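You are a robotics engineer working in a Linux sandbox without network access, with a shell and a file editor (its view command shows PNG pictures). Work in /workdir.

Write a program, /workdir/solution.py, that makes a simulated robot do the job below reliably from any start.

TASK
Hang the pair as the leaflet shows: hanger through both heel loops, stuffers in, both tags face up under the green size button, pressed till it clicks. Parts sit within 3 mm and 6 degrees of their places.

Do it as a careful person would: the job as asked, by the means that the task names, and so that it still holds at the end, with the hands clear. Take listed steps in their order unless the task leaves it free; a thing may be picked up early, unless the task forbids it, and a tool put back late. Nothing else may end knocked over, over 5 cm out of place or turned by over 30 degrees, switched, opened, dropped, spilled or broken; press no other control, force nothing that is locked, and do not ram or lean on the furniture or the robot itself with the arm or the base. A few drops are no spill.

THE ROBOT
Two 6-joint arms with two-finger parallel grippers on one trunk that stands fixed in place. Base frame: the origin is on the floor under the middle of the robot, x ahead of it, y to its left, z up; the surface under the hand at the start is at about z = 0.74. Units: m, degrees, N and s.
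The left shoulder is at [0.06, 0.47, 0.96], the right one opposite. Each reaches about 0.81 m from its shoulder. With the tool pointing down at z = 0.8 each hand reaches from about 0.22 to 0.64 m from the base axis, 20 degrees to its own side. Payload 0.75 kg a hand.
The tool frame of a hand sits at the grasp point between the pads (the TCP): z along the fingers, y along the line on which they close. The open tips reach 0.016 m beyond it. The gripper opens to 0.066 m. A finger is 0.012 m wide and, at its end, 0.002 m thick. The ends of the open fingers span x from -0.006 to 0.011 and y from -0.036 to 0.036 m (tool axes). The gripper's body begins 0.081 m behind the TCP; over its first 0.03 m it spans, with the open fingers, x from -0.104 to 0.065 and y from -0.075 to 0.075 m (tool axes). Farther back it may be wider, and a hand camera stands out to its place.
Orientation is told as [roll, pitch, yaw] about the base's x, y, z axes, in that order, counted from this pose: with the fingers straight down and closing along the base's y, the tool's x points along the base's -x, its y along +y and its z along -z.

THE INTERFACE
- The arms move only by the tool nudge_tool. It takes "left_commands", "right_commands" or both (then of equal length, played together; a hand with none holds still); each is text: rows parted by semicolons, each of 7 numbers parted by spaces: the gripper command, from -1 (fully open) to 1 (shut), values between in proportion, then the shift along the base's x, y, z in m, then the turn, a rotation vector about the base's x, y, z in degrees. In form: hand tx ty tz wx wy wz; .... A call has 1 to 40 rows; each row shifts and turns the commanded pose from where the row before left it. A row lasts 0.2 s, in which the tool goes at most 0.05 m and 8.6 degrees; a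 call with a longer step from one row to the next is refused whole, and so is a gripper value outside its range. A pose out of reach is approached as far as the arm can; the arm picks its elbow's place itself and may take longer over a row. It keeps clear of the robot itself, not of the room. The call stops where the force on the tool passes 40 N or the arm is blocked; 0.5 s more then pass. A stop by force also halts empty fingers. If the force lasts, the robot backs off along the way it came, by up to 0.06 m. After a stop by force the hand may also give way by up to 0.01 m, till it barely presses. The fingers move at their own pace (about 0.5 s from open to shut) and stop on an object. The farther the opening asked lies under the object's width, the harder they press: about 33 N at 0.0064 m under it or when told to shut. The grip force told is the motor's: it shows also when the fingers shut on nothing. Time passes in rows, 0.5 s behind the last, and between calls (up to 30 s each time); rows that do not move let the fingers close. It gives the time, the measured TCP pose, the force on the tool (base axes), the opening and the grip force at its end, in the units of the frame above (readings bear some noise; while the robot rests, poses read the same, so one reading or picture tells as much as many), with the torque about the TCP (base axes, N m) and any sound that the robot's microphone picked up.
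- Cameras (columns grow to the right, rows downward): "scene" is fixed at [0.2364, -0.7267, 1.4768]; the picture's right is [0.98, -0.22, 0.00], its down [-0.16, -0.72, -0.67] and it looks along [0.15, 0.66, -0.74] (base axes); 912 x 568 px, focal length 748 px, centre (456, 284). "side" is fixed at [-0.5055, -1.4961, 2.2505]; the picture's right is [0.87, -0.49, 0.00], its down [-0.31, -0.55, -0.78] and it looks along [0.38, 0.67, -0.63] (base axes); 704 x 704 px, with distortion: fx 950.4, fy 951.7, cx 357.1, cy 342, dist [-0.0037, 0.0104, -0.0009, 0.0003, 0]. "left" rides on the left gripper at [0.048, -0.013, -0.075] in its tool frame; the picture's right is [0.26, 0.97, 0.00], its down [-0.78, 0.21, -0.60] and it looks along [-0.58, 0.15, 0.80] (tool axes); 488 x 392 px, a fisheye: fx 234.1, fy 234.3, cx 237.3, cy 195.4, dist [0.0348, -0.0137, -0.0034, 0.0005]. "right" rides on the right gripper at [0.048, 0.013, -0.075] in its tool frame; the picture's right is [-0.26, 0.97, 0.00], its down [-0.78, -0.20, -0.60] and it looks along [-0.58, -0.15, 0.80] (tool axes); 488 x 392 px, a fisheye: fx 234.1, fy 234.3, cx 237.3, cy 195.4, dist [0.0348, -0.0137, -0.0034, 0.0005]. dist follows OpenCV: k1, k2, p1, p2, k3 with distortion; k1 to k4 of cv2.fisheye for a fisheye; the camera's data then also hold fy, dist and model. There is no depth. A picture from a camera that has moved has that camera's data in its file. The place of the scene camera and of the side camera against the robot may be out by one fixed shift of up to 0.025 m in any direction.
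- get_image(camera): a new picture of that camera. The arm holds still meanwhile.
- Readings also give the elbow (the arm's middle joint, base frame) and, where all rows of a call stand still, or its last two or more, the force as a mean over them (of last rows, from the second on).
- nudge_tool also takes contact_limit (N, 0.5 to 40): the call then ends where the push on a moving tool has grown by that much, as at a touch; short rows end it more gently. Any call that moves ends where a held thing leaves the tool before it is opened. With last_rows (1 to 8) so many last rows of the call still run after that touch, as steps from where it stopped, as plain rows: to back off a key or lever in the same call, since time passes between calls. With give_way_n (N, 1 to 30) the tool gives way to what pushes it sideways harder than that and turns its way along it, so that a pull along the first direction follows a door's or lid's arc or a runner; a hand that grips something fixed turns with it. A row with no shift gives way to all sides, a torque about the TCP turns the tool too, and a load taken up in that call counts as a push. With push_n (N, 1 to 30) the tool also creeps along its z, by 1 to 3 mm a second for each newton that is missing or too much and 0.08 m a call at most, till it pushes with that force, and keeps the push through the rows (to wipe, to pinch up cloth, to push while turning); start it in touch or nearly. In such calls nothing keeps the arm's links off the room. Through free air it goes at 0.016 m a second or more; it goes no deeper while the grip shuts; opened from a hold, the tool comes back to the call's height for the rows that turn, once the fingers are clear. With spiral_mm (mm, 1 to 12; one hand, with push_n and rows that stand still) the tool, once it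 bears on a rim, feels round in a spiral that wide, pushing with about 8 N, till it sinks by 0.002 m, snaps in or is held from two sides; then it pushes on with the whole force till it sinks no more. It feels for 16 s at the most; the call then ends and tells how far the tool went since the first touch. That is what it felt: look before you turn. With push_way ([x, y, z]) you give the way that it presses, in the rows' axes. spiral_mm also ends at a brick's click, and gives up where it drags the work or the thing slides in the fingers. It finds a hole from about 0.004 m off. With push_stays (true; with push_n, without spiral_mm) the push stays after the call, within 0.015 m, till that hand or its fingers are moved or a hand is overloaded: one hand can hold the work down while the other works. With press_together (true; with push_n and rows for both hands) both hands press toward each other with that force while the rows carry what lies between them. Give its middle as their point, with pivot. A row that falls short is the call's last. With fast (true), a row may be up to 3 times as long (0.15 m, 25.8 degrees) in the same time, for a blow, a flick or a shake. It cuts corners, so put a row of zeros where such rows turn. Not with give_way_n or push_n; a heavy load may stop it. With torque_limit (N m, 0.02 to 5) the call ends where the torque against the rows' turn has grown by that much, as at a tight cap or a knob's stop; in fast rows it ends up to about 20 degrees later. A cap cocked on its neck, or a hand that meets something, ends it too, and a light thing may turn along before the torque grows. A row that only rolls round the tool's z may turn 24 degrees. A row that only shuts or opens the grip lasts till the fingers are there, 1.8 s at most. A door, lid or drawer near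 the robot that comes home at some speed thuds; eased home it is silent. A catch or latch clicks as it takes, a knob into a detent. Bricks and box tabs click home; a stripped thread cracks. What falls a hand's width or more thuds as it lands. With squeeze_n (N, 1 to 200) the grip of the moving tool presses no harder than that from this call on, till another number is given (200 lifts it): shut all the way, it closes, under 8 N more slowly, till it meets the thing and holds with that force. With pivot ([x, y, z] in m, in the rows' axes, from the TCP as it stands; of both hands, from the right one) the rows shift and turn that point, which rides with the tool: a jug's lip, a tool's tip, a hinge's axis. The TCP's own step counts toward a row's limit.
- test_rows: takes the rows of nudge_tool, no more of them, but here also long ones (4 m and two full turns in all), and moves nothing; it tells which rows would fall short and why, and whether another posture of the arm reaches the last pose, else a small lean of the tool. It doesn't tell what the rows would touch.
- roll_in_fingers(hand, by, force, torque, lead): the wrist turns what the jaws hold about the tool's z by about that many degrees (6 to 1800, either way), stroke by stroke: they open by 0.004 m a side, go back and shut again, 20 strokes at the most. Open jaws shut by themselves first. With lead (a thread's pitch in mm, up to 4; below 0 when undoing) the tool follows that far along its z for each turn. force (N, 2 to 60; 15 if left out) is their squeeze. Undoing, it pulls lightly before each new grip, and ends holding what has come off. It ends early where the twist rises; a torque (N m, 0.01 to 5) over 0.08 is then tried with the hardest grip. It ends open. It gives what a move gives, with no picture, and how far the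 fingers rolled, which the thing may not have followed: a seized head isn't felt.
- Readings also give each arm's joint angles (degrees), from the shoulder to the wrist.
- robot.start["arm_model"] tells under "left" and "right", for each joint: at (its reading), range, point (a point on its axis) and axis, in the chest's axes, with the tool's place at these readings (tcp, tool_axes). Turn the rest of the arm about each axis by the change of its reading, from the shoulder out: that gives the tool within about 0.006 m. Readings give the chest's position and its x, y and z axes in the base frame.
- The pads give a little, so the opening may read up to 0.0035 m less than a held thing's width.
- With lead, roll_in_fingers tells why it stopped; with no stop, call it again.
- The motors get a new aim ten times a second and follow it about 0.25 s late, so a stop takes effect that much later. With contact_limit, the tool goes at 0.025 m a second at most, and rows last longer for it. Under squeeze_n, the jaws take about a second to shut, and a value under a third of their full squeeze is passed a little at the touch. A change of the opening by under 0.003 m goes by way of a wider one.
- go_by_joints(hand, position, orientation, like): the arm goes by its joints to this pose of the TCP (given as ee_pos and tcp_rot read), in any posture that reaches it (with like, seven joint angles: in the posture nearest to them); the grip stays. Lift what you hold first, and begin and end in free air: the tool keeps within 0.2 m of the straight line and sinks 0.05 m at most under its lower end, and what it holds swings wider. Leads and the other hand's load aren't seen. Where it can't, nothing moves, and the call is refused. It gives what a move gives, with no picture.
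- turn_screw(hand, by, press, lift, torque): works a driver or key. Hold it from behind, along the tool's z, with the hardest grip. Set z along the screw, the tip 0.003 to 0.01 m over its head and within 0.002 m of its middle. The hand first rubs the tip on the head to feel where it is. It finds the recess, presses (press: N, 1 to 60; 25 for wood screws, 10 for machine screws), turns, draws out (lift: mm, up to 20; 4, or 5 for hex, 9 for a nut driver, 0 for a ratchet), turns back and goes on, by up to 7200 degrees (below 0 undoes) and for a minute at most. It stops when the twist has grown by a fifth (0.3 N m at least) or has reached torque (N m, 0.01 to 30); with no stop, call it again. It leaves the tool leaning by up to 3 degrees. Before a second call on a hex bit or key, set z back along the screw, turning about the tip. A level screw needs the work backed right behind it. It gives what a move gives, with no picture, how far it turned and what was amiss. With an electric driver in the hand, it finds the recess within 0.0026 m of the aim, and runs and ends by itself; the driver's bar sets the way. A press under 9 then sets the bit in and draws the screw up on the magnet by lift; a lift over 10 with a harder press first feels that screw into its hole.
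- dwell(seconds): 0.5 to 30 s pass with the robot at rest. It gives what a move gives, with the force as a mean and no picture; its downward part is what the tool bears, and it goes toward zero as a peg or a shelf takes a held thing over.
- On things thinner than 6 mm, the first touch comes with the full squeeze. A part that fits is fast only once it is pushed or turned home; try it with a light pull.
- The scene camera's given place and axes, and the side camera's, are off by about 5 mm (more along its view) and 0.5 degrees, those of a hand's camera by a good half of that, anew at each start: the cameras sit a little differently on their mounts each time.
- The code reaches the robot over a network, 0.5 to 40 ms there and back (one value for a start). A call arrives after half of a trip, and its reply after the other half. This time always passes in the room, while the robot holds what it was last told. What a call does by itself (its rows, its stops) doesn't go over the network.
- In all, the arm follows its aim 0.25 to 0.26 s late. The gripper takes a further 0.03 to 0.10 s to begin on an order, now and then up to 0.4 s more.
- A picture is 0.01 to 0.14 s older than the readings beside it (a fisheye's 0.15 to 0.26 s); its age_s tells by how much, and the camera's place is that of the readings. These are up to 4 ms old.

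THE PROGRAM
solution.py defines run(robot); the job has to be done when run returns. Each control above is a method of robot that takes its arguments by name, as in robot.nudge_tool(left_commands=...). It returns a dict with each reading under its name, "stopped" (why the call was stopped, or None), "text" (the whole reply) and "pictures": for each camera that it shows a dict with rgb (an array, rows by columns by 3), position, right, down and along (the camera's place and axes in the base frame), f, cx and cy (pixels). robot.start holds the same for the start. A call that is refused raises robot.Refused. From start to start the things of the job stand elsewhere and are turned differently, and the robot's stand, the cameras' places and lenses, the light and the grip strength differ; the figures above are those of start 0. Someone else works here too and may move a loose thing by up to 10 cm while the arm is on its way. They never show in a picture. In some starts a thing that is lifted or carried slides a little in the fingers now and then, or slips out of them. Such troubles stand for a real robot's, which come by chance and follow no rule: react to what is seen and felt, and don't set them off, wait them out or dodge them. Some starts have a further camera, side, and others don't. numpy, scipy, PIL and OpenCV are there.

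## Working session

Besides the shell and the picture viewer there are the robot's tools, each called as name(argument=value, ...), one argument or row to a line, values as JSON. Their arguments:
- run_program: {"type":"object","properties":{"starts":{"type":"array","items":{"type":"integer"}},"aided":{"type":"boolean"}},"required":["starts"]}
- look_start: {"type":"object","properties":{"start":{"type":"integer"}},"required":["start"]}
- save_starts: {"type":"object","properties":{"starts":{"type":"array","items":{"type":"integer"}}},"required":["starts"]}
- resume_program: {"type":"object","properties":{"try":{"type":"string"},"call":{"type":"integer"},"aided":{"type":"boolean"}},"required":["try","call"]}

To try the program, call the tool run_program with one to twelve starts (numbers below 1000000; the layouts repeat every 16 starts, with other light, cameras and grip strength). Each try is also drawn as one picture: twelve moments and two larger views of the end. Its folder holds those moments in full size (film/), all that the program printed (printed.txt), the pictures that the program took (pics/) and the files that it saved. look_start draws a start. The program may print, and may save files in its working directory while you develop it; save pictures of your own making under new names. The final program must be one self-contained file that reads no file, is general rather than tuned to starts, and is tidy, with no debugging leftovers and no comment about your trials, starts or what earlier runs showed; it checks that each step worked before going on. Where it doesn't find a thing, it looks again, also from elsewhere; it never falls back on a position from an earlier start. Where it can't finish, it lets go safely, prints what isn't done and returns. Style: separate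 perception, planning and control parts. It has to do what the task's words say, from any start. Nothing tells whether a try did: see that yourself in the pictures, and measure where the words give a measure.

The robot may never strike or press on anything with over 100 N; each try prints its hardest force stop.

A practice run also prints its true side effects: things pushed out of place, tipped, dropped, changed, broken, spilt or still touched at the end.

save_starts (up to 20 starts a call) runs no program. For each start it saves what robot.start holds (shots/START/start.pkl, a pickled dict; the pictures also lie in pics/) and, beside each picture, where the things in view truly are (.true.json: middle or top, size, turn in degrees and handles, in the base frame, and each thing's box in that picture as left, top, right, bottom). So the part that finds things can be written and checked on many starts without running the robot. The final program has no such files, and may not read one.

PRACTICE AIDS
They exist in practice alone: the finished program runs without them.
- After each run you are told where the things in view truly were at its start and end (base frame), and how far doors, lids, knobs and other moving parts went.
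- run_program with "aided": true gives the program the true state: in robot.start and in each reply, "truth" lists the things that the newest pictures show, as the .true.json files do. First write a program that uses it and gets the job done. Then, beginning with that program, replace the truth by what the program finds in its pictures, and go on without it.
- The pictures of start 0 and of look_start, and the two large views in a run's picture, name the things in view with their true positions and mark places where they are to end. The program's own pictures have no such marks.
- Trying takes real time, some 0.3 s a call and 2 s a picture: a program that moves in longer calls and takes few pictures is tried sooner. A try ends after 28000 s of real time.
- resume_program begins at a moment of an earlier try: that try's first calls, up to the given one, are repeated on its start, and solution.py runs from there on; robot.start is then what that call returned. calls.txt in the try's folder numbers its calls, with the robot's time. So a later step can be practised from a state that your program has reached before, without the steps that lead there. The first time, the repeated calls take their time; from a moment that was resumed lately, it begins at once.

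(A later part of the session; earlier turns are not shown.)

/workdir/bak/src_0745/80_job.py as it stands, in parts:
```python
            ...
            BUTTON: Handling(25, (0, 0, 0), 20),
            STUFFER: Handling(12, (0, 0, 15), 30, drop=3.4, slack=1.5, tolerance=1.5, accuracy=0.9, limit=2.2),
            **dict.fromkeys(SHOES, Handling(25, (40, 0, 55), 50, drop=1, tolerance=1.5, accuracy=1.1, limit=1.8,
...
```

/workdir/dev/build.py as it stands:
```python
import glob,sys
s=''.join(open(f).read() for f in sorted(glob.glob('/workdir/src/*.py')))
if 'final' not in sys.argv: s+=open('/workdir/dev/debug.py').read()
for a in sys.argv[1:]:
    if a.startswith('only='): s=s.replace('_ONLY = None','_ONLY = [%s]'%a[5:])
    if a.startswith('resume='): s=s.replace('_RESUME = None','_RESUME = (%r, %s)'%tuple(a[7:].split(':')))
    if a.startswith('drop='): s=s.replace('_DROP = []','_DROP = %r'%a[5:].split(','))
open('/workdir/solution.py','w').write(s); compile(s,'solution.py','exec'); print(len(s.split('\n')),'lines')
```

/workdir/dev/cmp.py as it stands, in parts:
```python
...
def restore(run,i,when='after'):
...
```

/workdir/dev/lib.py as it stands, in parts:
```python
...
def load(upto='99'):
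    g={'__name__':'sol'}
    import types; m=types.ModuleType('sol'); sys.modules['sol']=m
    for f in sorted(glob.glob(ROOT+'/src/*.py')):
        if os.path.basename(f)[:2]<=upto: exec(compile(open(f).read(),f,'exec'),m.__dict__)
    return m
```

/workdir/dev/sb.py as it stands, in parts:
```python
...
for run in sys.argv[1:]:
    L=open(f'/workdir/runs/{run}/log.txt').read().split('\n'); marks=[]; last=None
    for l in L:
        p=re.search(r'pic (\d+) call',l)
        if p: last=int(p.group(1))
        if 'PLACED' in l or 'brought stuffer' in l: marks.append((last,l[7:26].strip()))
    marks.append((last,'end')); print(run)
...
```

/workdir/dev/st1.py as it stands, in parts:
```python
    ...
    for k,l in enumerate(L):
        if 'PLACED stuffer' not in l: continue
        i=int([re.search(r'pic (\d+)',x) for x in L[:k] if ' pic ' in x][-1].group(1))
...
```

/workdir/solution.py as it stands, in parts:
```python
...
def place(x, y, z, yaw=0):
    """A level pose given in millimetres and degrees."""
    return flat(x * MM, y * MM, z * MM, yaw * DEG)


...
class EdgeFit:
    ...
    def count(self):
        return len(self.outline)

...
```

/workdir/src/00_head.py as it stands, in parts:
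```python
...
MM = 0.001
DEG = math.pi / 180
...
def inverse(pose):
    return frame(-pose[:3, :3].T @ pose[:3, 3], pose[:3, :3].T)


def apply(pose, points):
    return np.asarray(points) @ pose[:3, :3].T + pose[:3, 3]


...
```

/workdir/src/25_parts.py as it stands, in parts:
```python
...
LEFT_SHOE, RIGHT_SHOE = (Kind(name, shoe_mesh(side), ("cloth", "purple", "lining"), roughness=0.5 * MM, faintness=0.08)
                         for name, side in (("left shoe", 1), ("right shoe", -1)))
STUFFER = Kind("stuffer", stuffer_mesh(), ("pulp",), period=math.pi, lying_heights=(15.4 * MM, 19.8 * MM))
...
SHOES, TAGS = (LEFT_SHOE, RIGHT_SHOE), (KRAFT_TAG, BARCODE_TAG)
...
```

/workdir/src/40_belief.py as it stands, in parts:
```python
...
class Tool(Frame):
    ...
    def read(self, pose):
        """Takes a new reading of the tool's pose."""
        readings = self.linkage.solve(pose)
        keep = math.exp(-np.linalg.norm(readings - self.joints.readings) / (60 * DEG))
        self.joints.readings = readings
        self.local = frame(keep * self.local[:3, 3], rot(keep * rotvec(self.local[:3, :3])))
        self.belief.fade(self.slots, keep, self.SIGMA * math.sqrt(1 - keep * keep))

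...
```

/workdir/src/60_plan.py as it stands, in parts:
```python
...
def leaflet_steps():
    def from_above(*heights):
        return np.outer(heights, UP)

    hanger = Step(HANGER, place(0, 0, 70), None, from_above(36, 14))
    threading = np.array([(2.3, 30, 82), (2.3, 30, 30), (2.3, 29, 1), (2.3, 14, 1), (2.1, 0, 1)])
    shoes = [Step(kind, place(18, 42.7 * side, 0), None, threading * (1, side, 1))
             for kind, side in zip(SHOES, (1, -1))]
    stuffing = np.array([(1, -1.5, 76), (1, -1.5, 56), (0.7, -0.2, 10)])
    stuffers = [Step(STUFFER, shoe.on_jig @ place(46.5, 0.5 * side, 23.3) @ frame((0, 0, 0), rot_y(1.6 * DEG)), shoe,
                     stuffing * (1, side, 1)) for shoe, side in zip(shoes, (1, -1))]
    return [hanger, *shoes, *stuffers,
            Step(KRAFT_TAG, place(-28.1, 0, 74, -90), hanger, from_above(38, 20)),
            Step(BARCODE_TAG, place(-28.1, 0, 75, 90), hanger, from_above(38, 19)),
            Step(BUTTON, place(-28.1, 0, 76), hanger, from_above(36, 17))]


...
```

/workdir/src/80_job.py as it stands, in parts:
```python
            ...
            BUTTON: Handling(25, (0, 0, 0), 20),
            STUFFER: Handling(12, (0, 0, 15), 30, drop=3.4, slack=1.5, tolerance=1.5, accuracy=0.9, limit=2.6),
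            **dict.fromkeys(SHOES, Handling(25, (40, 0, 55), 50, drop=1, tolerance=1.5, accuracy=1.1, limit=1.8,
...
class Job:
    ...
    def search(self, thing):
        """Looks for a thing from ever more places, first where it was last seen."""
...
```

View /workdir/v/o.png

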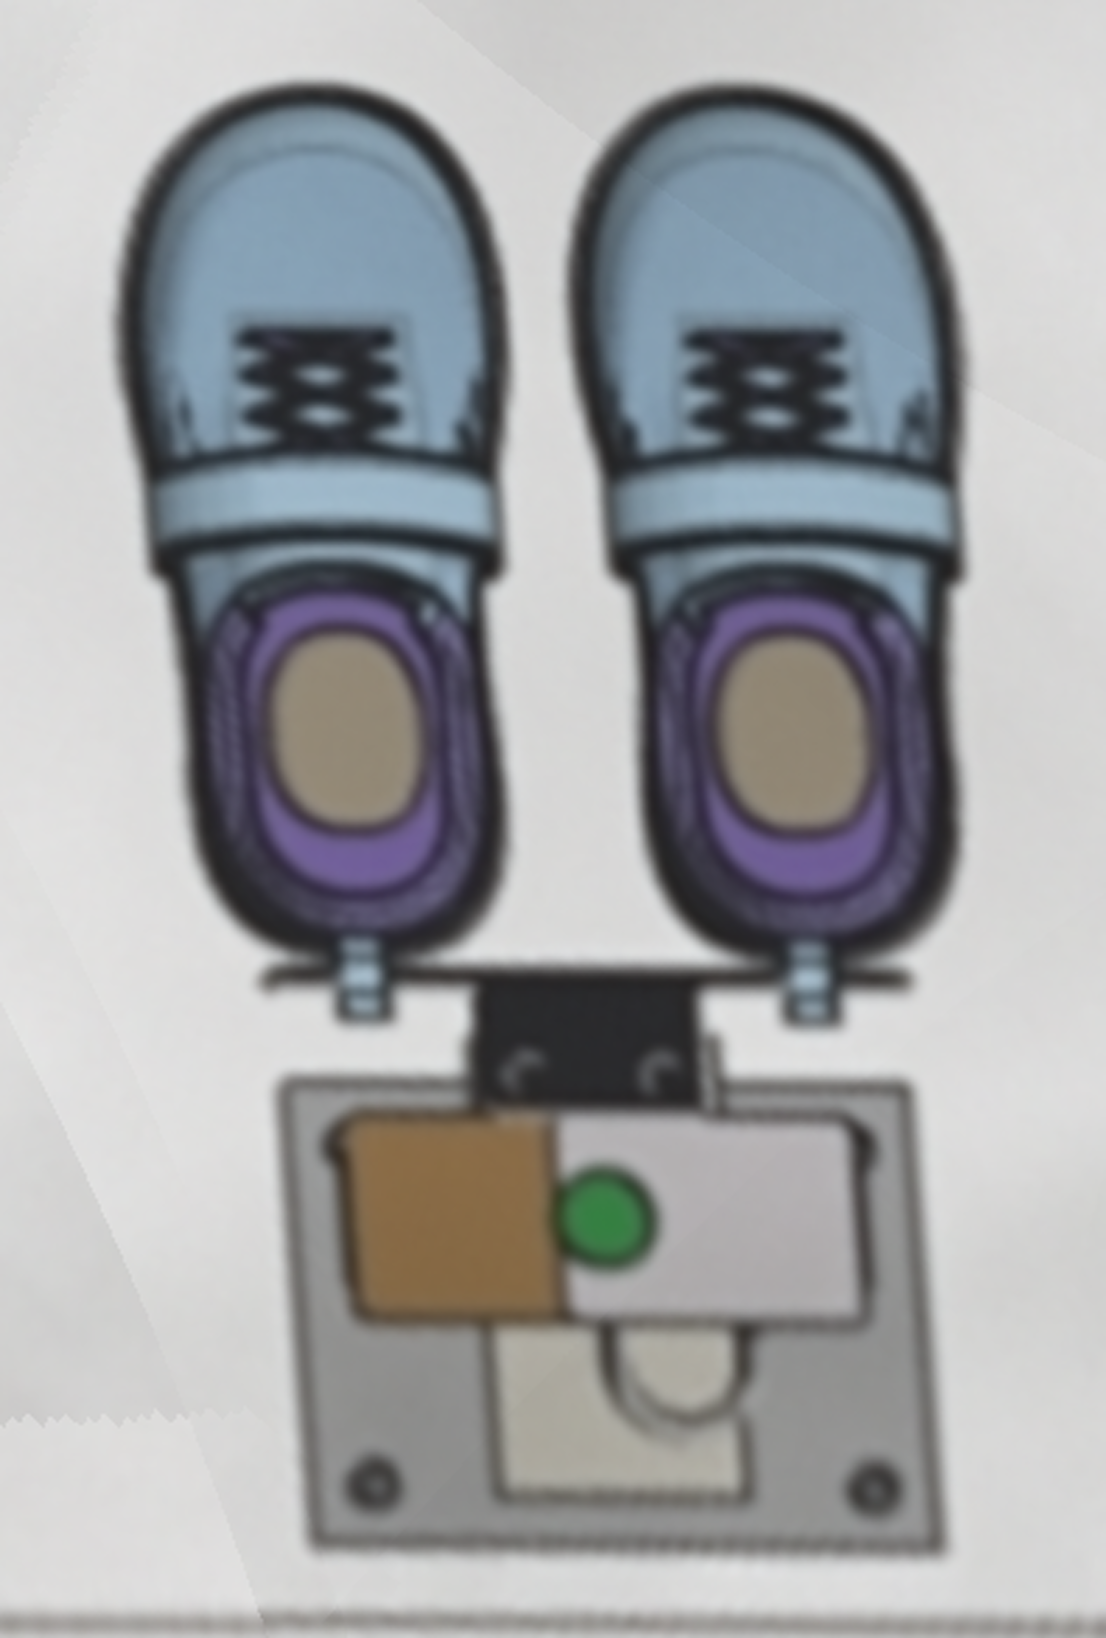

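View /workdir/v/a1.png

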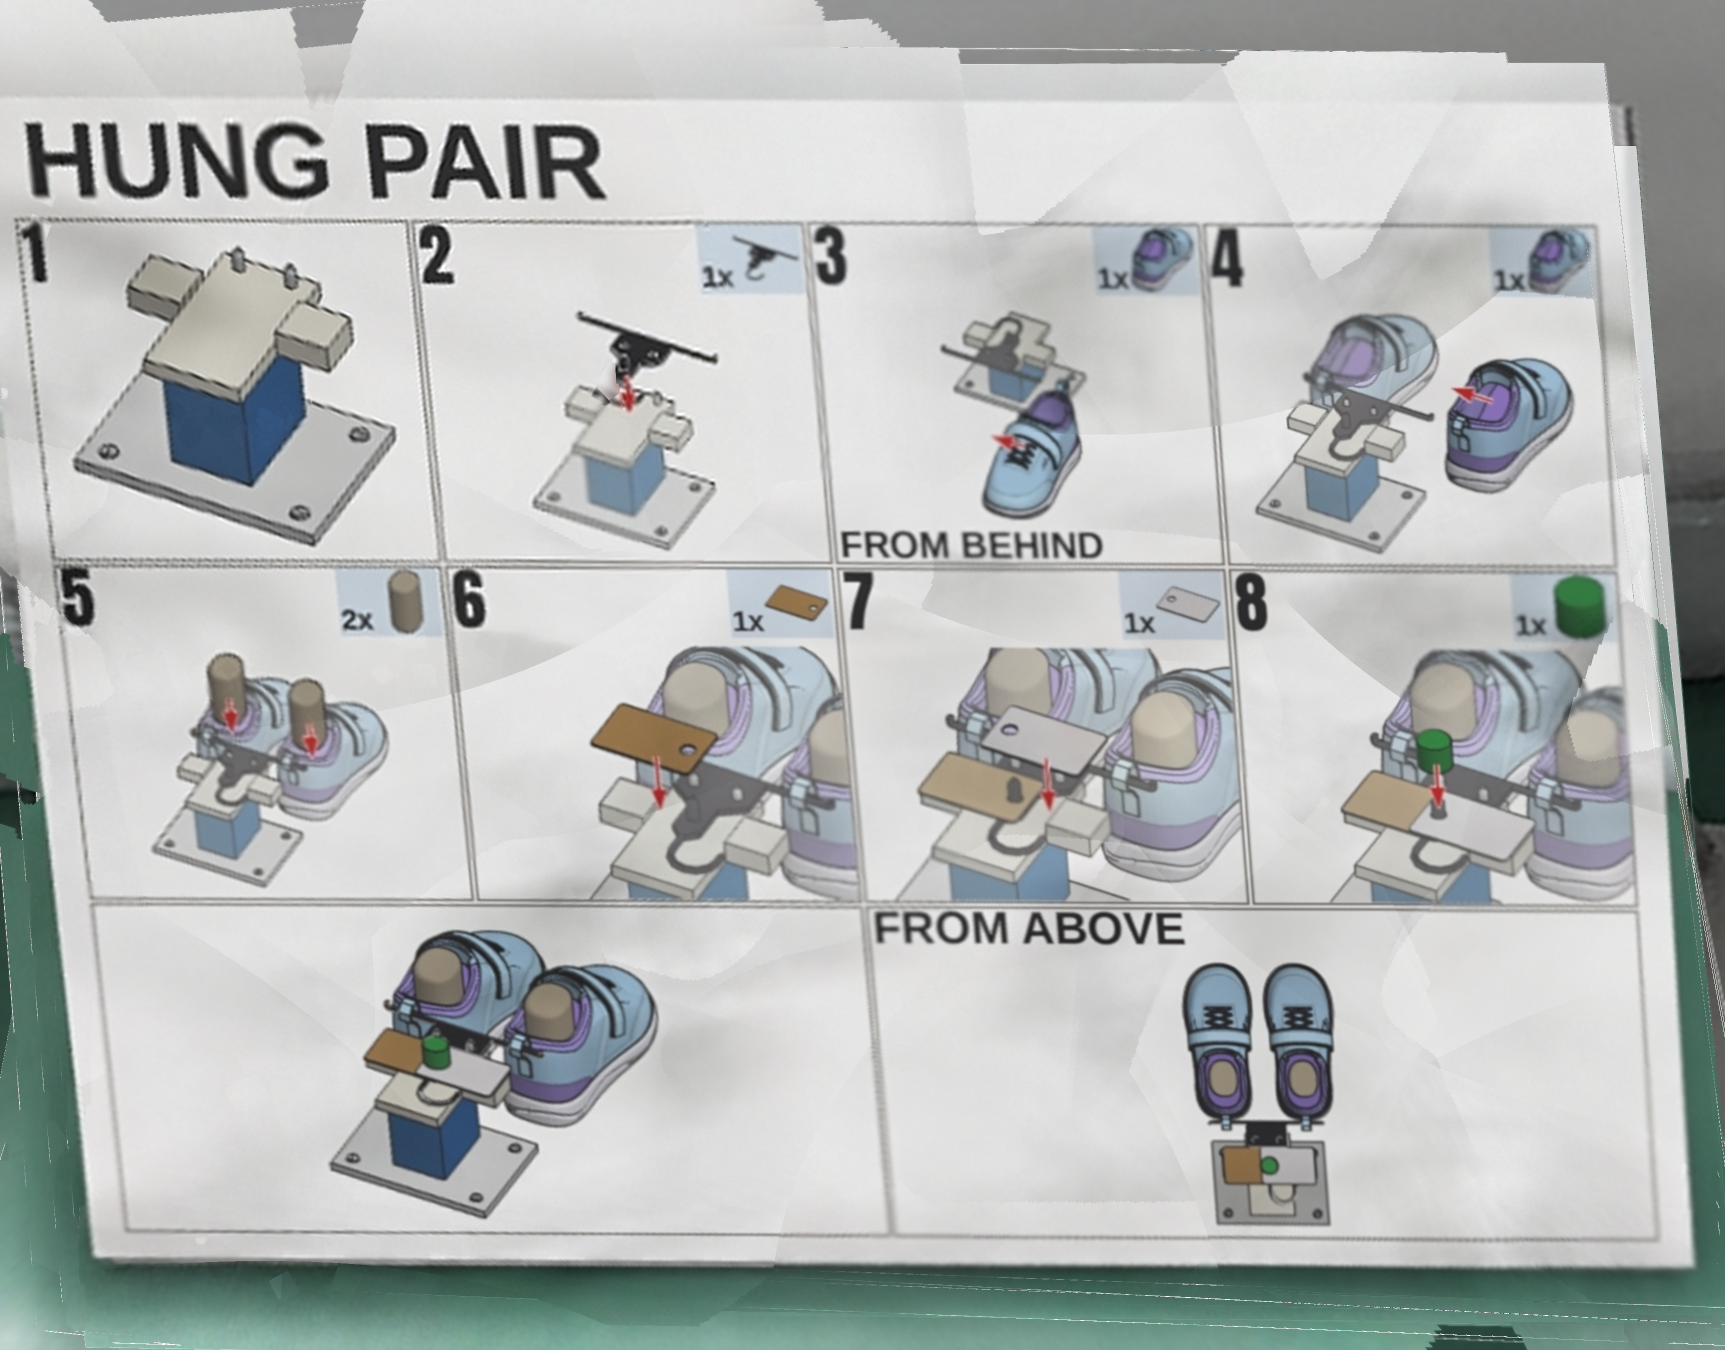

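```bash
cd /workdir && python - <<'E'
import json,glob
f=sorted(glob.glob('shots/0/pics/*scene*.true.json'))[0]
d=json.load(open(f)); 
for t in (d if isinstance(d,list) else d.get('things',d)): print(t)
E
sed -n 1,175p src/25_parts.py | grep -n -E "def (jig|tag|stuffer|hanger)_mesh" -A16 | cut -c1-150 | head -90
cat > dev/lf2.py <<'E'
import cv2,numpy as np
from scipy.ndimage import map_coordinates
im=cv2.imread('/workdir/v/leaf_big.png'); g=cv2.cvtColor(im,cv2.COLOR_BGR2GRAY).astype(np.float32)
def line(p,q,r=14):
    p,q=np.array(p,float)*2,np.array(q,float)*2; n=np.array([-(q-p)[1],(q-p)[0]]); n/=np.linalg.norm(n); P=[]
    for t in np.linspace(.06,.94,80):
        s=np.arange(-r,r+.1,.25); X=p+t*(q-p)+s[:,None]*n; v=map_coordinates(g,[X[:,1],X[:,0]],order=1)
        w=np.clip(np.median(v)-v-8,0,None)
        if w.sum()>0: P.append(w@X/w.sum())
    vx,vy,x,y=cv2.fitLine(np.float32(P),cv2.DIST_HUBER,0,.01,.01).ravel(); return np.cross([x,y,1],[x+vx*100,y+vy*100,1])
A,B,C,D=(17,220),(1596,226),(1659,1239),(128,1230)
L=[line(A,B),line(B,C),line(C,D),line(D,A)]
X=[np.cross(L[i-1],L[i]) for i in range(4)]; X=np.float32([x[:2]/x[2] for x in X]); print(X/2)
W,H=3100,2060
M=cv2.getPerspectiveTransform(X,np.float32([[0,0],[W,0],[W,H],[0,H]]))
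T=np.array([[3,0,-3*2130],[0,3,-3*1460],[0,0,1.]])
c=cv2.warpPerspective(im,T@M,(1150,1780),flags=cv2.INTER_CUBIC); cv2.imwrite('/workdir/v/top.png',c)
E
python dev/lf2.py
```

```text
{'name': 'studded hanger', 'centre': [0.297, 0.316, 0.771], 'size': [0.124, 0.092, 0.019], 'yaw': -97.0, 'tilt': 0, 'foot_top_z': [0.761, 0.78], 'box': [327, 86, 385, 129]}
{'name': 'kraft tag', 'centre': [0.294, 0.216, 0.763], 'size': [0.04, 0.058, 0.001], 'yaw': -97.0, 'tilt': 0, 'foot_top_z': [0.762, 0.763], 'box': [343, 137, 381, 156]}
{'name': 'barcode tag', 'centre': [0.285, 0.152, 0.763], 'size': [0.04, 0.058, 0.001], 'yaw': -97.0, 'tilt': 0, 'foot_top_z': [0.762, 0.763], 'box': [342, 163, 382, 184]}
{'name': 'light blue trainer', 'centre': [0.358, -0.362, 0.782], 'size': [0.072, 0.181, 0.083], 'yaw': 13.0, 'tilt': 0, 'foot_top_z': [0.74, 0.823], 'box': [447, 403, 557, 549]}
{'name': 'pulp stuffer', 'centre': [0.355, -0.174, 0.772], 'size': [0.031, 0.04, 0.064], 'yaw': 108.0, 'tilt': 0, 'foot_top_z': [0.74, 0.804], 'box': [442, 303, 475, 356]}
{'name': 'light blue trainer', 'centre': [0.47, 0.087, 0.782], 'size': [0.072, 0.181, 0.083], 'yaw': 1.0, 'tilt': 0, 'foot_top_z': [0.74, 0.823], 'box': [461, 144, 525, 229]}
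{'name': 'pulp stuffer', 'centre': [0.251, -0.248, 0.772], 'size': [0.031, 0.04, 0.064], 'yaw': -116.0, 'tilt': 0, 'foot_top_z': [0.74, 0.804], 'box': [363, 370, 402, 423]}
{'name': 'green size button', 'centre': [0.201, 0.334, 0.748], 'size': [0.019, 0.019, 0.016], 'yaw': -103.0, 'tilt': 0, 'foot_top_z': [0.74, 0.756], 'box': [290, 111, 303, 125]}
{'name': 'shoe strap', 'centre': [0.47, 0.096, 0.802], 'handles': [[0.502, 0.093, 0.784]], 'moves': 'turns', 'axis': [0.01, -1.0, 0.0], 'pivot': [0.439, 0.091, 0.78], 'now': -0.0, 'shut_open': [0.0, 110.0], 'box': [471, 145, 519, 177]}
{'name': 'yellow size button', 'centre': [0.42, 0.22, 0.748], 'size': [0.019, 0.019, 0.016], 'yaw': -90.0, 'tilt': 0, 'foot_top_z': [0.74, 0.756], 'box': [436, 133, 448, 149]}
{'name': 'tag rest', 'centre': [0.298, 0.251, 0.751], 'size': [0.26, 0.08, 0.022], 'yaw': -97.0, 'tilt': 0, 'foot_top_z': [0.74, 0.762], 'box': [336, 92, 391, 200]}
{'name': 'red size button', 'centre': [0.46, 0.28, 0.748], 'size': [0.019, 0.019, 0.016], 'yaw': -90.0, 'tilt': 0, 'foot_top_z': [0.74, 0.756], 'box': [452, 108, 464, 123]}
{'name': 'shoe strap', 'centre': [0.356, -0.353, 0.802], 'handles': [[0.325, -0.363, 0.784]], 'moves': 'turns', 'axis': [-0.22, 0.97, 0.0], 'pivot': [0.387, -0.35, 0.78], 'now': -0.0, 'shut_open': [0.0, 110.0], 'box': [468, 427, 533, 479]}
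{'name': 'leaflet', 'centre': [0.714, -0.053, 0.873], 'size': [0.42, 0.193, 0.265], 'yaw': -82.0, 'tilt': 0, 'foot_top_z': [0.74, 1.005], 'box': [561, 0, 912, 366]}
23:def jig_mesh():
24-    """Origin on the table under the middle of the pins, x toward the shoes."""
25-    base = [(-92, -60), (-2.4, -60), (-2.4, 60), (-92, 60)]
26-    lofts = [loft([level(base, 0), level(base, 5.3)], ["unknown", "table", "metal"]),
27-             box(-71.6, -12.6, -19.4, 19.4, 5.3, 62, "blue"),
28-             box(-82, 6.7, -24, 24, 62, 70, "white")]
29-    for side in (-1, 1):
30-        lofts += [box(-41, -15.3, side * 24.2, side * 50, 62, 74, "white"),
31-                  turned(0, side * 13, [(2.6, 70.01), (2.6, 78), (1.2, 81)], "steel", 10)]
32-    return Mesh(lofts)
33-
34-
35:def hanger_mesh():
36-    """Origin under the plate between its holes, x toward the bar."""
37-    plate = np.array([(17, 0), (17, 13), (17, 22.1), (8, 22.1), (3, 22.1), (-6, 22.1), (-9.3, 17.4),
38-                      (-12.7, 12.8), (-16, 8.1), (-16, 0), (-3.5, 0), (3.5, 0)])
39-    hole = np.roll(oval(0, 13, 3.15, size=12), 1, axis=0)
40-    hook = [(-56 - 13 * math.sin(a), 13 * math.cos(a) - 13) for a in np.linspace(0, math.pi, 9)]
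41-    lofts = [prism(mirrored([(-16, 8.1), (-38, 8.1), (-44, 2.5)]), 0, 4, "black"),
42-             tube([(18, -60, 2), (18, 60, 2)], 1.9, "black"),
43-             tube(level([(-43, 0)] + hook + [(-50.2, -26)], 2), 1.9, "black", size=6),
44-             turned(-28.1, 0, [(3.4, 4), (3.4, 14.4), (1.6, 18)], "black", 10)]
45-    for side in (-1, 1):
46-        lofts += [pierced(plate * (1, side), hole * (1, side), 0, 4, "black"),
47-                  turned(18, side * 60, [(1.9, 0.7), (1.9, 6.2)], "black", 8)]
48-    return Mesh(lofts)
49-
50-
51:def tag_mesh(material):
52-    """Origin under the hole, the tail toward -x."""
53-    outline = mirrored([(9.2, 4), (9.2, 17.8), (7, 20), (0, 20), (-12, 20), (-46.7, 20), (-48.9, 17.8)])
54-    lofts = [pierced(outline, oval(0, 0, 4.3, size=14), 0, 1, material)]
55-    if material == "kraft":
56-        lofts.append(prism(oval(-24.8, 0, 13.3, size=20), 1, 1.05, "print"))
57-    else:
58-        lofts.append(box(-31, -21, -13.5, 13.5, 1, 1.05, "steel"))
59-    return Mesh(lofts)
60-
61-
62-def rest_mesh():
63-    """The board with the pedestals of the tags and the hanger."""
64-    return Mesh([box(-39.8, 39.8, -130, 130, 0, 7.7, "wood"), box(-20, 20, -45, -25, 7.7, 22, "wood"),
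65-                 box(-20, 20, -110, -90, 7.7, 22, "wood"), box(-36, 30, 57, 73, 7.7, 22, "wood")])
66-
67-
--
73:def stuffer_mesh():
74-    """Origin under the middle, x along the longer width."""
75-    profile = [(3.5, 0), (0, 4.2), (0, 57), (1.3, 61.3), (4.9, 64)]
76-    return Mesh([loft([level(oval(0, 0, 19.8 - inset, 15.4 - inset, 2.38, 20), z)
77-                       for inset, z in profile], "pulp")])
78-
79-
80-# The left shoe's skin: rings from the sole up over the collar and down to the insole.  A row
81-# holds a ring's Fourier terms: x in cos 0..3, sin 1..2; y in sin 1..4, cos 0..2; z in cos 0..4.
82-SHOE_X = [(88.5, 83.1, 1.4, -1.5, -0.5, -0.3), (86.7, 84.0, 1.7, 1.0, -1.3, -0.1),
83-          (88.3, 82.4, -0.2, 0.3, -0.6, 0.1), (86.2, 77.9, -0.3, 2.1, -1.1, 0.3),
84-          (69.3, 67.1, 2.4, -1.7, -0.5, 0.3), (57.2, 48.0, -1.1, 0.6, 0.4, -0.1),
85-          (47.2, 38.0, 0.6, -2.0, 0.0, -0.4), (44.4, 37.1, -0.8, -1.6, -0.9, -0.3),
86-          (42.7, 34.4, 0.8, -1.1, 0.2, -0.2), (44.9, 30.0, 2.3, 0.9, 0.1, 0.3),
87-          (48.0, 31.5, 0.0, -1.5, 0.0, 0.0)]
88-SHOE_Y = [(32.7, 6.1, 5.7, -1.6, -1.0, 0.7, 0.8), (38.3, 2.5, 7.1, -1.7, 0.2, -0.4, -1.2),
89-          (36.1, 2.0, 6.6, -2.2, 0.3, -0.6, -1.1), (34.9, 1.1, 5.0, -2.9, 0.0, -0.3, -1.6),
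[[  16.371614  219.63483 ]
 [1595.0358    226.10023 ]
 [1657.1713   1240.8032  ]
 [ 127.014824 1230.6605  ]]
```

View /workdir/v/top.png

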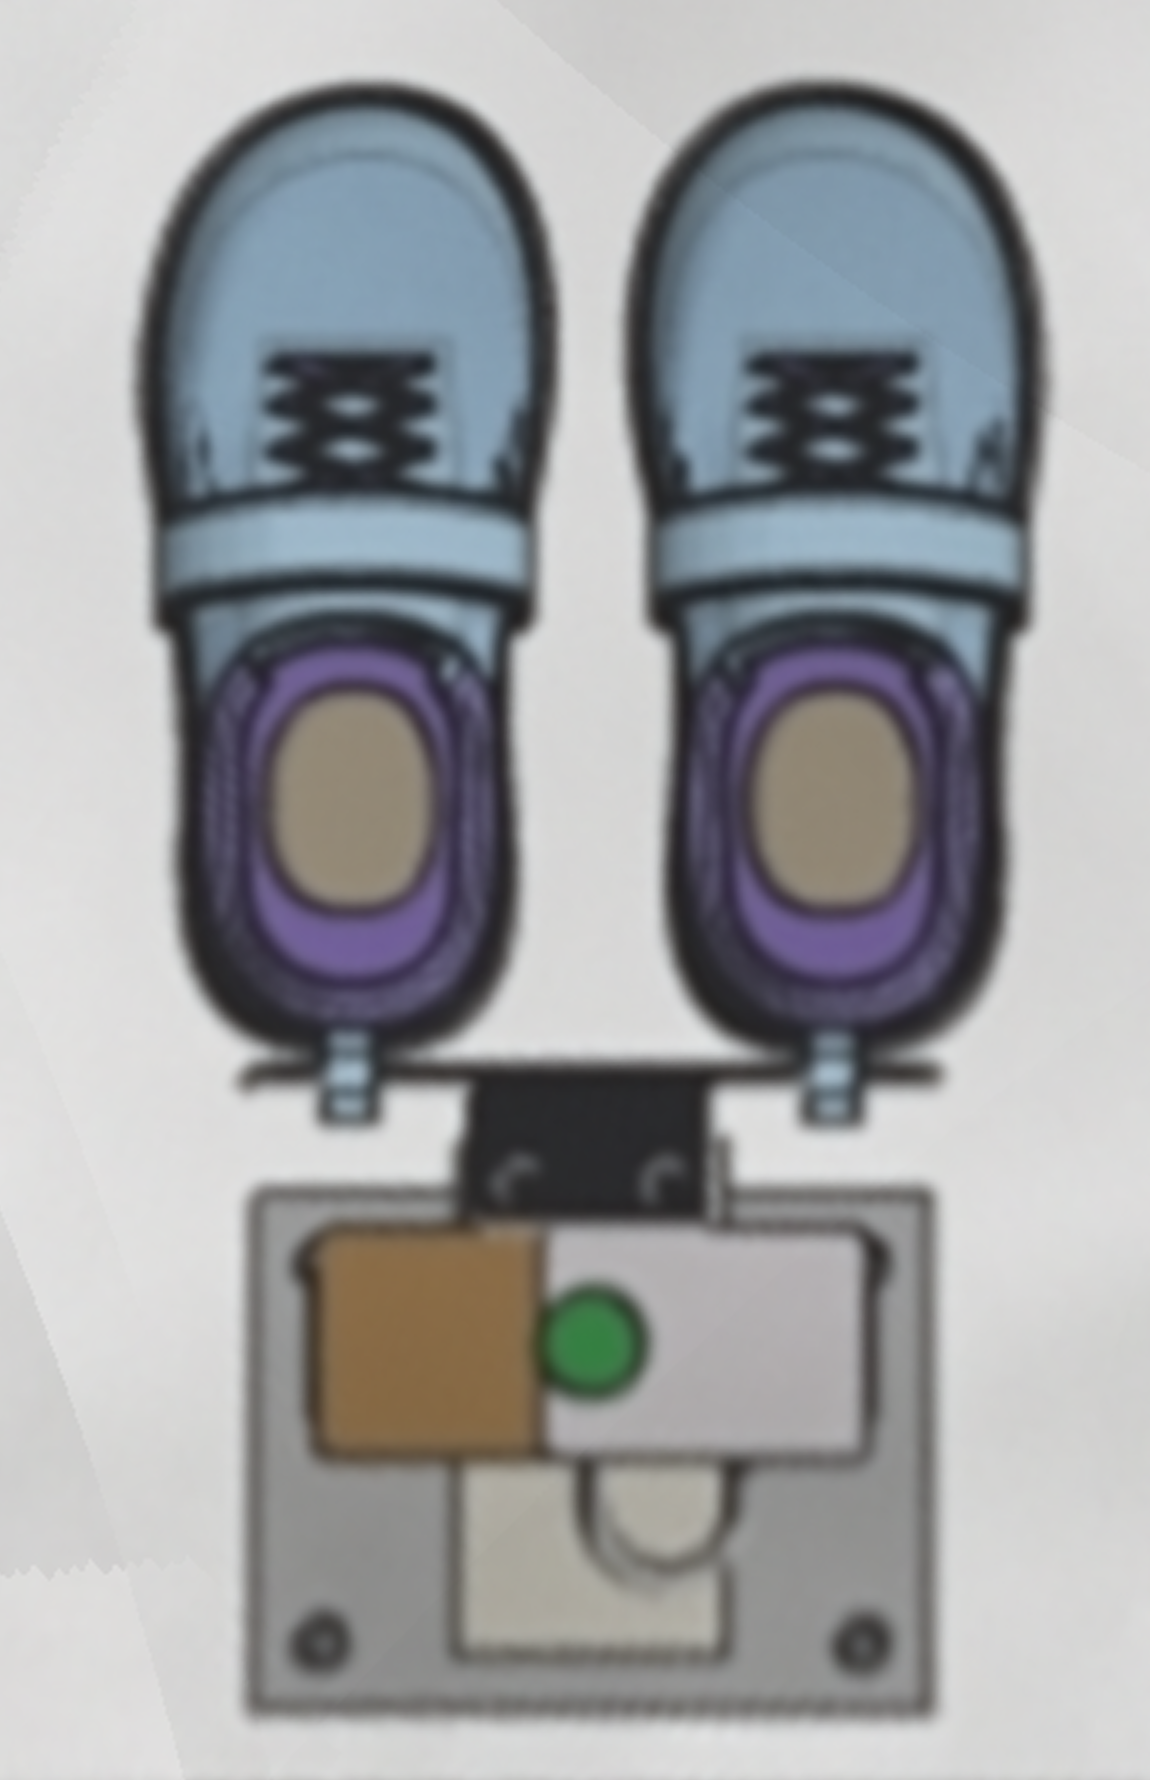

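```bash
cd /workdir && ls -d runs/*/ | while read d; do [ -f $d/log.txt ] && echo -n "$(basename $d) "; done | tr ' ' '\n' | cut -c1-3 | sort | uniq -c | tr '\n' ' '; echo; sed -n 1,40p dev/cmp.py | cut -c1-200
cat > dev/sb2.py <<'E'
from cmp import *
import os,re
for run in sys.argv[1:]:
    try:
        L=open(f'/workdir/runs/{run}/log.txt').read().split('\n'); pairs=[]; last=None; br=None
        for l in L:
            p=re.search(r'pic (\d+) call',l)
            if p: last=int(p.group(1))
            if 'brought stuffer' in l: br=last
            if 'PLACED stuffer' in l and br: pairs.append((br,last)); br=None
        for a,b in pairs:
            sc,d,pic=restore(run,a)
            k=[i for i,t in enumerate(sc.things) if t.kind is STUFFER and isinstance(t.parent,Tool)]
            if not k: continue
            out=[]
            for i in (a,b,last):
                sc,d,pic=restore(run,i); t=sc.things[k[0]]
                sh=min([s for s in sc.things if s.kind in SHOES],key=lambda s:np.linalg.norm(s.middle-t.middle))
                side=1 if sh.kind is LEFT_SHOE else -1
                P=inverse(sh.pose)@t.pose; m=apply(inverse(sh.pose),t.middle)/MM; up=P[:3,2]/DEG; up=up*np.sign(up[2])
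                out+=[m[0],m[1]*side,m[2],up[0],up[1]*side]
            if abs(out[0]-47)<8 and abs(out[1])<6: print(run,side,*['%.1f'%v for v in out],flush=True)
    except Exception as e: print('#',run,repr(e)[:80],file=sys.stderr)
E
cd dev && time python sb2.py $(ls ../runs | grep -E '^0(3[0-9]|4[0-7])' | while read r; do [ -f ../runs/$r/log.txt ] && echo $r; done) > /tmp/sb2.txt 2>/tmp/sb2.err; wc -l /tmp/sb2.txt /tmp/sb2.err; head -3 /tmp/sb2.err
```

```text
      2 008       2 010       2 011       1 012       1 013       2 014       2 015       3 016       3 017       3 018       3 019       4 020       4 021       4 022       3 023       8 024       8 028       4 029       8 031       8 032      12 033      12 034      12 035      12 036      12 037       1 038       1 039      12 040       6 041       6 043       8 044       3 047 
from tl import *
def restore(run,i,when='after'):
    d=pickle.load(open(f'/workdir/runs/{run}/st/{i:03d}.pkl','rb')); st=d[when]
    n=int(run.split('start')[1].split('_')[0])
    base=shot(n%16); base=dict(base); P=dict(base['pictures'])
    if 'side' in st['cams'] and 'side' not in P: P['side']=P['scene']
    base['pictures']={c:P[c] for c in ['left','right']+[c for c in st['cams'] if c not in HANDS]}
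    sc=Scene(base); K={k.name:k for k in [v for v in S.__dict__.values() if isinstance(v,Kind)]+OTHER_BUTTONS}
    fr=sc.belief.frames
    for f,x in zip(fr,st['frames']):
        for k,v in x.items():
            if k=='parent': f.parent=None if v is None else fr[v]
            elif k=='kind':
                if v: f.kind=K[v]
            else: setattr(f,k,v)
    sc.belief.covariance=st['cov'].copy()
    a=sc.table.bare; un=lambda b: np.unpackbits(b)[:a.size].reshape(a.shape)
    sc.table.bare=un(st['bare']).astype(bool)
    sc.table.strange=[(e,un(c)) for e,c in st['strange']] if isinstance(st['strange'],list) else [(np.array([0,0,2.]),un(st['strange']))]
    sc.table.plain=(cv2.dilate(np.uint8(sc.table.support()), np.ones((11, 11))) > 0) & (sc.table.heights() == TABLE_Z)
    data=dict(d['data']); data['rgb']=cv2.imdecode(data['rgb'],1); pic=Picture(data); sc.pictures[d['camera']]=pic
    return sc,d,pic
def overlay(sc,cam,scale=2,things=None):
    pic=sc.pictures[cam]; im=cv2.resize(pic.rgb,None,fx=scale,fy=scale,interpolation=cv2.INTER_CUBIC)
    for t in things or sc.things:
        if not t.found: continue
        v=sc.view(cam,[t]); P=inverse(sc.cameras[cam].pose)@t.pose
        try: o=v.outline(t.kind.mesh,P)
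        except Exception as e: continue
        if not len(o): continue
        o.scan(4); r,wt=o.matches(P,1.3)
        for p,w in zip((o.pixels+.5)*scale-.5,wt): cv2.circle(im,(int(p[0]*16),int(p[1]*16)),16,(255,255,0) if w>0.3 else (255,0,0),-1,cv2.LINE_AA,4)
    return im
if __name__=='__main__':
    run=sys.argv[1]
    if sys.argv[2]=='v':
        ims=[]
        for i in sys.argv[3:]:
            raw=i.endswith('r'); sc,d,pic=restore(run,int(i.rstrip('r')))
            s=2 if d['camera'] in HANDS else 1.07 if d['camera']=='scene' else 1.1
  208 /tmp/sb2.txt
    0 /tmp/sb2.err
  208 total
real	0m57.081s
user	0m47.148s
sys	0m12.258s
```

```bash
cd /workdir && python - <<'E'
import numpy as np,cv2
R=[l.split() for l in open('/tmp/sb2.txt')]
A=np.array([[float(v) for v in r[1:]] for r in R])
side=A[:,0]; a=A[:,1:6]; b=A[:,6:11]; e=A[:,11:16]
im=np.full((900,1350,3),255,np.uint8)
def panel(k,x,y,xr,yr,t):
    ox,oy=(k%3)*450,(k//3)*450
    f=lambda u,v:(int(ox+30+(u-xr[0])/(xr[1]-xr[0])*400),int(oy+420-(v-yr[0])/(yr[1]-yr[0])*390))
    for u in range(int(xr[0]),int(xr[1])+1): cv2.line(im,f(u,yr[0]),f(u,yr[1]),(220,220,220)); cv2.putText(im,str(u),(f(u,yr[0])[0]-6,oy+438),0,.4,(0,0,0))
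    for v in range(int(yr[0]),int(yr[1])+1): cv2.line(im,f(xr[0],v),f(xr[1],v),(220,220,220)); cv2.putText(im,str(v),(ox+2,f(0,v)[1]+4),0,.4,(0,0,0))
    for u,v,s in zip(x,y,side): cv2.circle(im,f(np.clip(u,*xr),np.clip(v,*yr)),3,(0,0,255) if s>0 else (255,0,0),-1)
    cv2.putText(im,t,(ox+40,oy+20),0,.5,(0,0,0))
base_y=a[:,1]-a[:,4]*np.pi/180*32; base_x=a[:,0]-a[:,3]*np.pi/180*32
panel(0,base_y,b[:,4],(-3,3),(-6,6),'lean y after vs base y at release')
panel(1,base_y,b[:,1],(-3,3),(-4,4),'middle y after vs base y at release')
panel(2,base_x,b[:,0],(43,51),(44,52),'middle x after vs base x at release')
panel(3,b[:,1],b[:,0],(-4,4),(44,52),'after: x vs y')
panel(4,e[:,1],e[:,0],(-4,4),(44,52),'end: x vs y')
panel(5,e[:,4],e[:,3],(-6,6),(-6,6),'end: lean x vs lean y')
cv2.imwrite('v/o.png',im)
for s in (1,-1):
    print(s,'rel',np.median(a[side==s],0),'after',np.median(b[side==s],0),'end',np.median(e[side==s],0))
E
```

```text
1 rel [47.7  0.5 58.8  1.8  0.2] after [47.7  1.5 55.4  1.7  1.7] end [47.9  1.6 54.9  1.8  1.8]
-1 rel [47.7  0.1 58.9  1.7 -0.1] after [47.6   0.45 55.5   1.7   0.7 ] end [47.5   0.6  55.    1.7   0.95]
```

View /workdir/v/o.png

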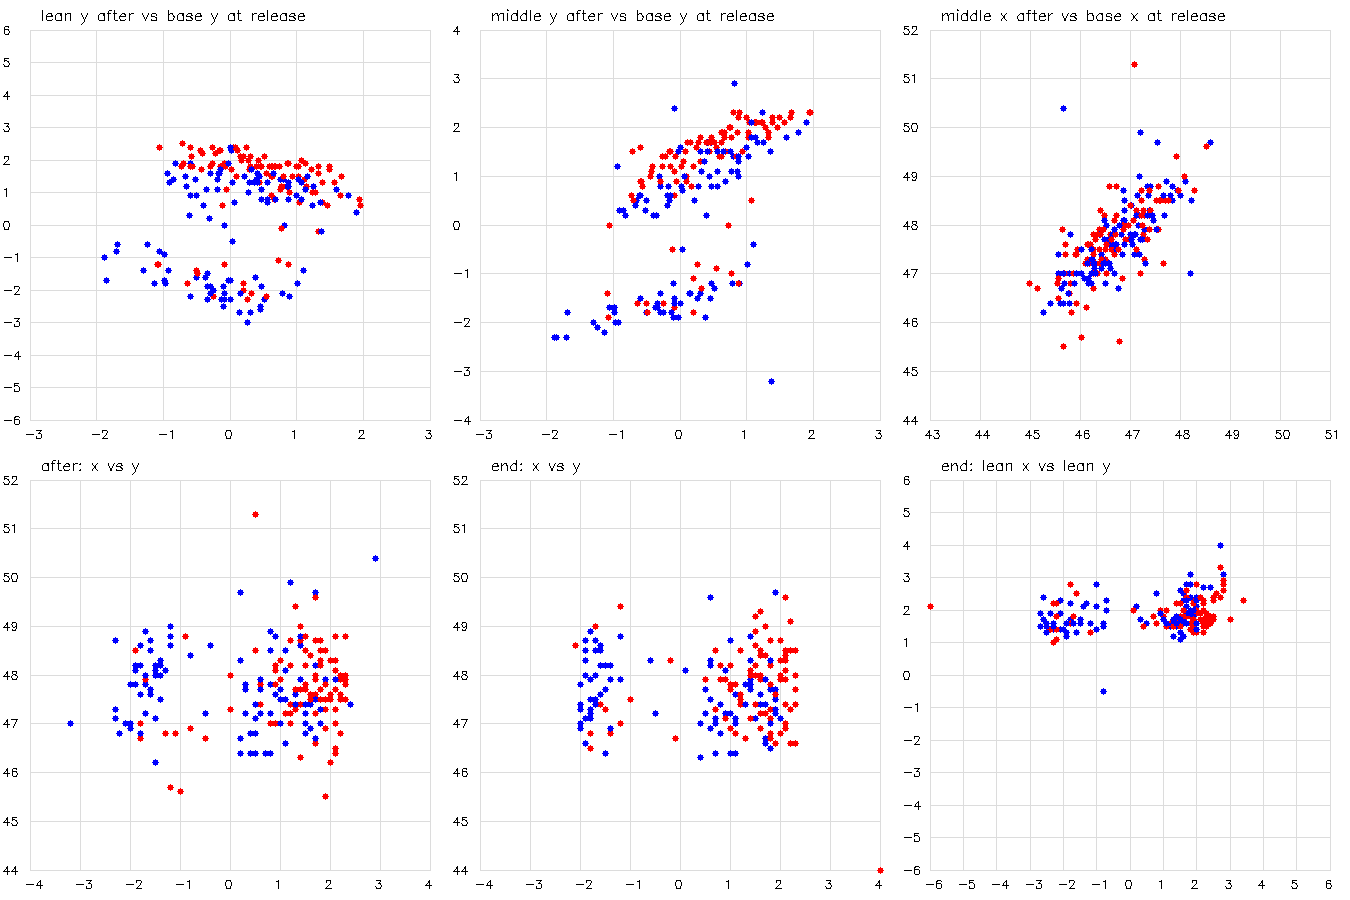

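```bash
cd /workdir && python - <<'E'
import cv2,numpy as np
im=cv2.imread('v/top.png').astype(np.float32); B,G,R=cv2.split(im); g=im.mean(2)
def blob(mask,seed):
    n,l=cv2.connectedComponents(mask.astype(np.uint8)); m=l==l[seed[1],seed[0]]; y,x=np.nonzero(m); return np.round([x.mean(),y.mean(),np.ptp(x),np.ptp(y)],1)
print('stufL',blob(G>90,(352,800))); print('stufR',blob(G>90,(834,800))); print('button',blob(G>88,(592,1342)))
print('loopL',blob(G>140,(349,1076)),'loopR',blob(G>140,(832,1076)))
def prof(x0,x1,y0,y1,axis=1):
    p=g[y0:y1,x0:x1].mean(axis); o=y0 if axis else x0; i=p.argmin()
    a=(p[0]+p[i])/2; b=(p[-1]+p[i])/2
    l=i
    while p[l]<a: l-=1
    r=i
    while p[r]<b: r+=1
    return np.round([o+l+(p[l]-a)/(p[l]-p[l+1]),o+i,o+r-(p[r]-b)/(p[r]-p[r-1]),p[i]],1)
print('bar L',prof(270,290,1056,1105),'bar R',prof(905,925,1054,1105),'bar mid',prof(435,455,1052,1105),prof(725,745,1052,1105))
print('hanger plate top',prof(540,640,1030,1100) if 0 else g[1045:1075,540:640].mean(1).round())
print('toe',prof(360,380,60,125),prof(815,835,60,125)); print('loop back',prof(340,358,1108,1150),prof(823,841,1108,1150))
print('plate top',prof(300,420,1170,1212),prof(760,860,1170,1212),'bottom',prof(400,780,1685,1740))
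print('tag top',prof(760,830,1211,1260),'bottom',prof(760,830,1430,1490))
print('plate l/r',prof(230,280,1480,1580,0),prof(905,955,1480,1580,0))
print('shoe sides',prof(115,185,360,390,0),prof(510,585,310,340,0),prof(600,675,310,340,0),prof(1000,1075,360,390,0))
E
grep -n "def miss" -A14 src/60_plan.py; grep -n "def settle" -A22 src/40_belief.py
```

```text
stufL [351.8 800.1 158.  210. ]
stufR [834.2 800.5 158.  210. ]
button [ 567.1 1017.2 1149.  1779. ]
loopL [ 347.7 1073.2   35.    24. ] loopR [ 830.6 1074.    33.    25. ]
bar L [1063.1 1071.  1085.1   61.6] bar R [1063.2 1073.  1086.    65.1] bar mid [1062.  1073.  1085.2   59.3] [1061.9 1072.  1086.    62.4]
hanger plate top [220. 219. 217. 216. 213. 209. 206. 202. 196. 190. 185. 176. 168. 162.
 151. 142. 135. 124. 115. 108.  99.  89.  83.  76.  68.  64.  59.  53.
  50.  48.]
toe [ 83.1  97.  109.1  44.3] [ 81.8  96.  108.3  41.2]
loop back [1112.4 1118.  1128.8  117.6] [1113.4 1119.  1130.   120.5]
plate top [1183.3 1195.  1201.5  112.8] [1184.3 1196.  1202.9  113.6] bottom [1695.9 1705.  1719.3  114.5]
tag top [1218.3 1226.  1236.2  105.2] bottom [1449.  1461.  1470.9  105.6]
plate l/r [243.7 256.  264.5 110.7] [915.6 924.  937.  111.1]
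shoe sides [136.9 155.  170.1  43.8] [527.4 539.  557.4  52.1] [624.8 642.  655.3  44. ] [1014.8 1027.  1044.9   48.7]
373:    def miss(self, thing):
374-        """How far a thing is from the place: its middle's distance, its turn and its tilt."""
375-        error = inverse(self.pose) @ thing.pose
376-        return np.linalg.norm(self.offset(thing)), abs(wrap(yaw_of(error), thing.kind.period)), tilt_of(error)
377-
378-
379-@dataclass(eq=False)
380-class Step:
381-    """A step of the leaflet: a kind of part, its place on the jig, the step that it rests on, and the
382-    shifts in millimetres by way of which it comes in."""
383-    kind: Kind
384-    on_jig: np.ndarray
385-    base: "Step"
386-    approach: np.ndarray
387-    thing: Thing = None
195:    def settle(self, parent, stance):
196-        """The thing has been let go, and lies on its parent as high and as tilted as the stance.
197-        A stuffer may rock sideways in its shoe."""
198-        self.attach(parent)
199-        self.local = settled(self.local, stance @ flat(0, 0, 0, yaw_of(inverse(stance) @ self.local)))
200-        self.loosen(self.level_spread(sigmas((0.7, 0.7, 0.3), (0.5, 0.5, 1))))
201-        if self.kind is STUFFER and parent:
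202-            self.loosen(np.diag(sigmas(0, (1.8, 0, 0)) ** 2))
203-
204-
```

```bash
cd /workdir && python - <<'E'
def sub(f,a,b):
    s=open(f).read(); assert s.count(a)==1,(a,s.count(a)); open(f,'w').write(s.replace(a,b))
sub('src/60_plan.py','[(2.3, 30, 82), (2.3, 30, 30), (2.3, 29, 1), (2.3, 14, 1), (2.1, 0, 1)]','[(2, 30, 82), (2, 30, 30), (2, 29, 1), (2, 14, 1), (2, 0, 1)]')
sub('src/60_plan.py','place(18, 42.7 * side, 0)','place(18.3, 42.8 * side, 0)')
sub('src/60_plan.py','[(1, -1.5, 76), (1, -1.5, 56), (0.7, -0.2, 10)]','[(0.7, -1, 76), (0.7, -1, 56), (0.4, -0.1, 10)]')
sub('src/60_plan.py','place(46.5, 0.5 * side, 23.3)','place(46.8, 0, 23.3)')
sub('src/80_job.py','accuracy=0.9, limit=2.6','accuracy=0.9, limit=2.2')
E
python dev/build.py final && diff solution.py bak/solution_final_045.py
```

```text
2939 lines
2043,2044c2043,2044
<     threading = np.array([(2, 30, 82), (2, 30, 30), (2, 29, 1), (2, 14, 1), (2, 0, 1)])
<     shoes = [Step(kind, place(18.3, 42.8 * side, 0), None, threading * (1, side, 1))
---
>     threading = np.array([(2.3, 30, 82), (2.3, 30, 30), (2.3, 29, 1), (2.3, 14, 1), (2.1, 0, 1)])
>     shoes = [Step(kind, place(18, 42.7 * side, 0), None, threading * (1, side, 1))
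2046,2047c2046,2047
<     stuffing = np.array([(0.7, -1, 76), (0.7, -1, 56), (0.4, -0.1, 10)])
<     stuffers = [Step(STUFFER, shoe.on_jig @ place(46.8, 0, 23.3) @ frame((0, 0, 0), rot_y(1.6 * DEG)), shoe,
---
>     stuffing = np.array([(1, -1.5, 76), (1, -1.5, 56), (0.7, -0.2, 10)])
>     stuffers = [Step(STUFFER, shoe.on_jig @ place(46.5, 0.5 * side, 23.3) @ frame((0, 0, 0), rot_y(1.6 * DEG)), shoe,
2515c2515
<             STUFFER: Handling(12, (0, 0, 15), 30, drop=3.4, slack=1.5, tolerance=1.5, accuracy=0.9, limit=2.2),
---
>             STUFFER: Handling(12, (0, 0, 15), 30, drop=3.4, slack=1.5, tolerance=1.5, accuracy=0.9, limit=2.6),
```

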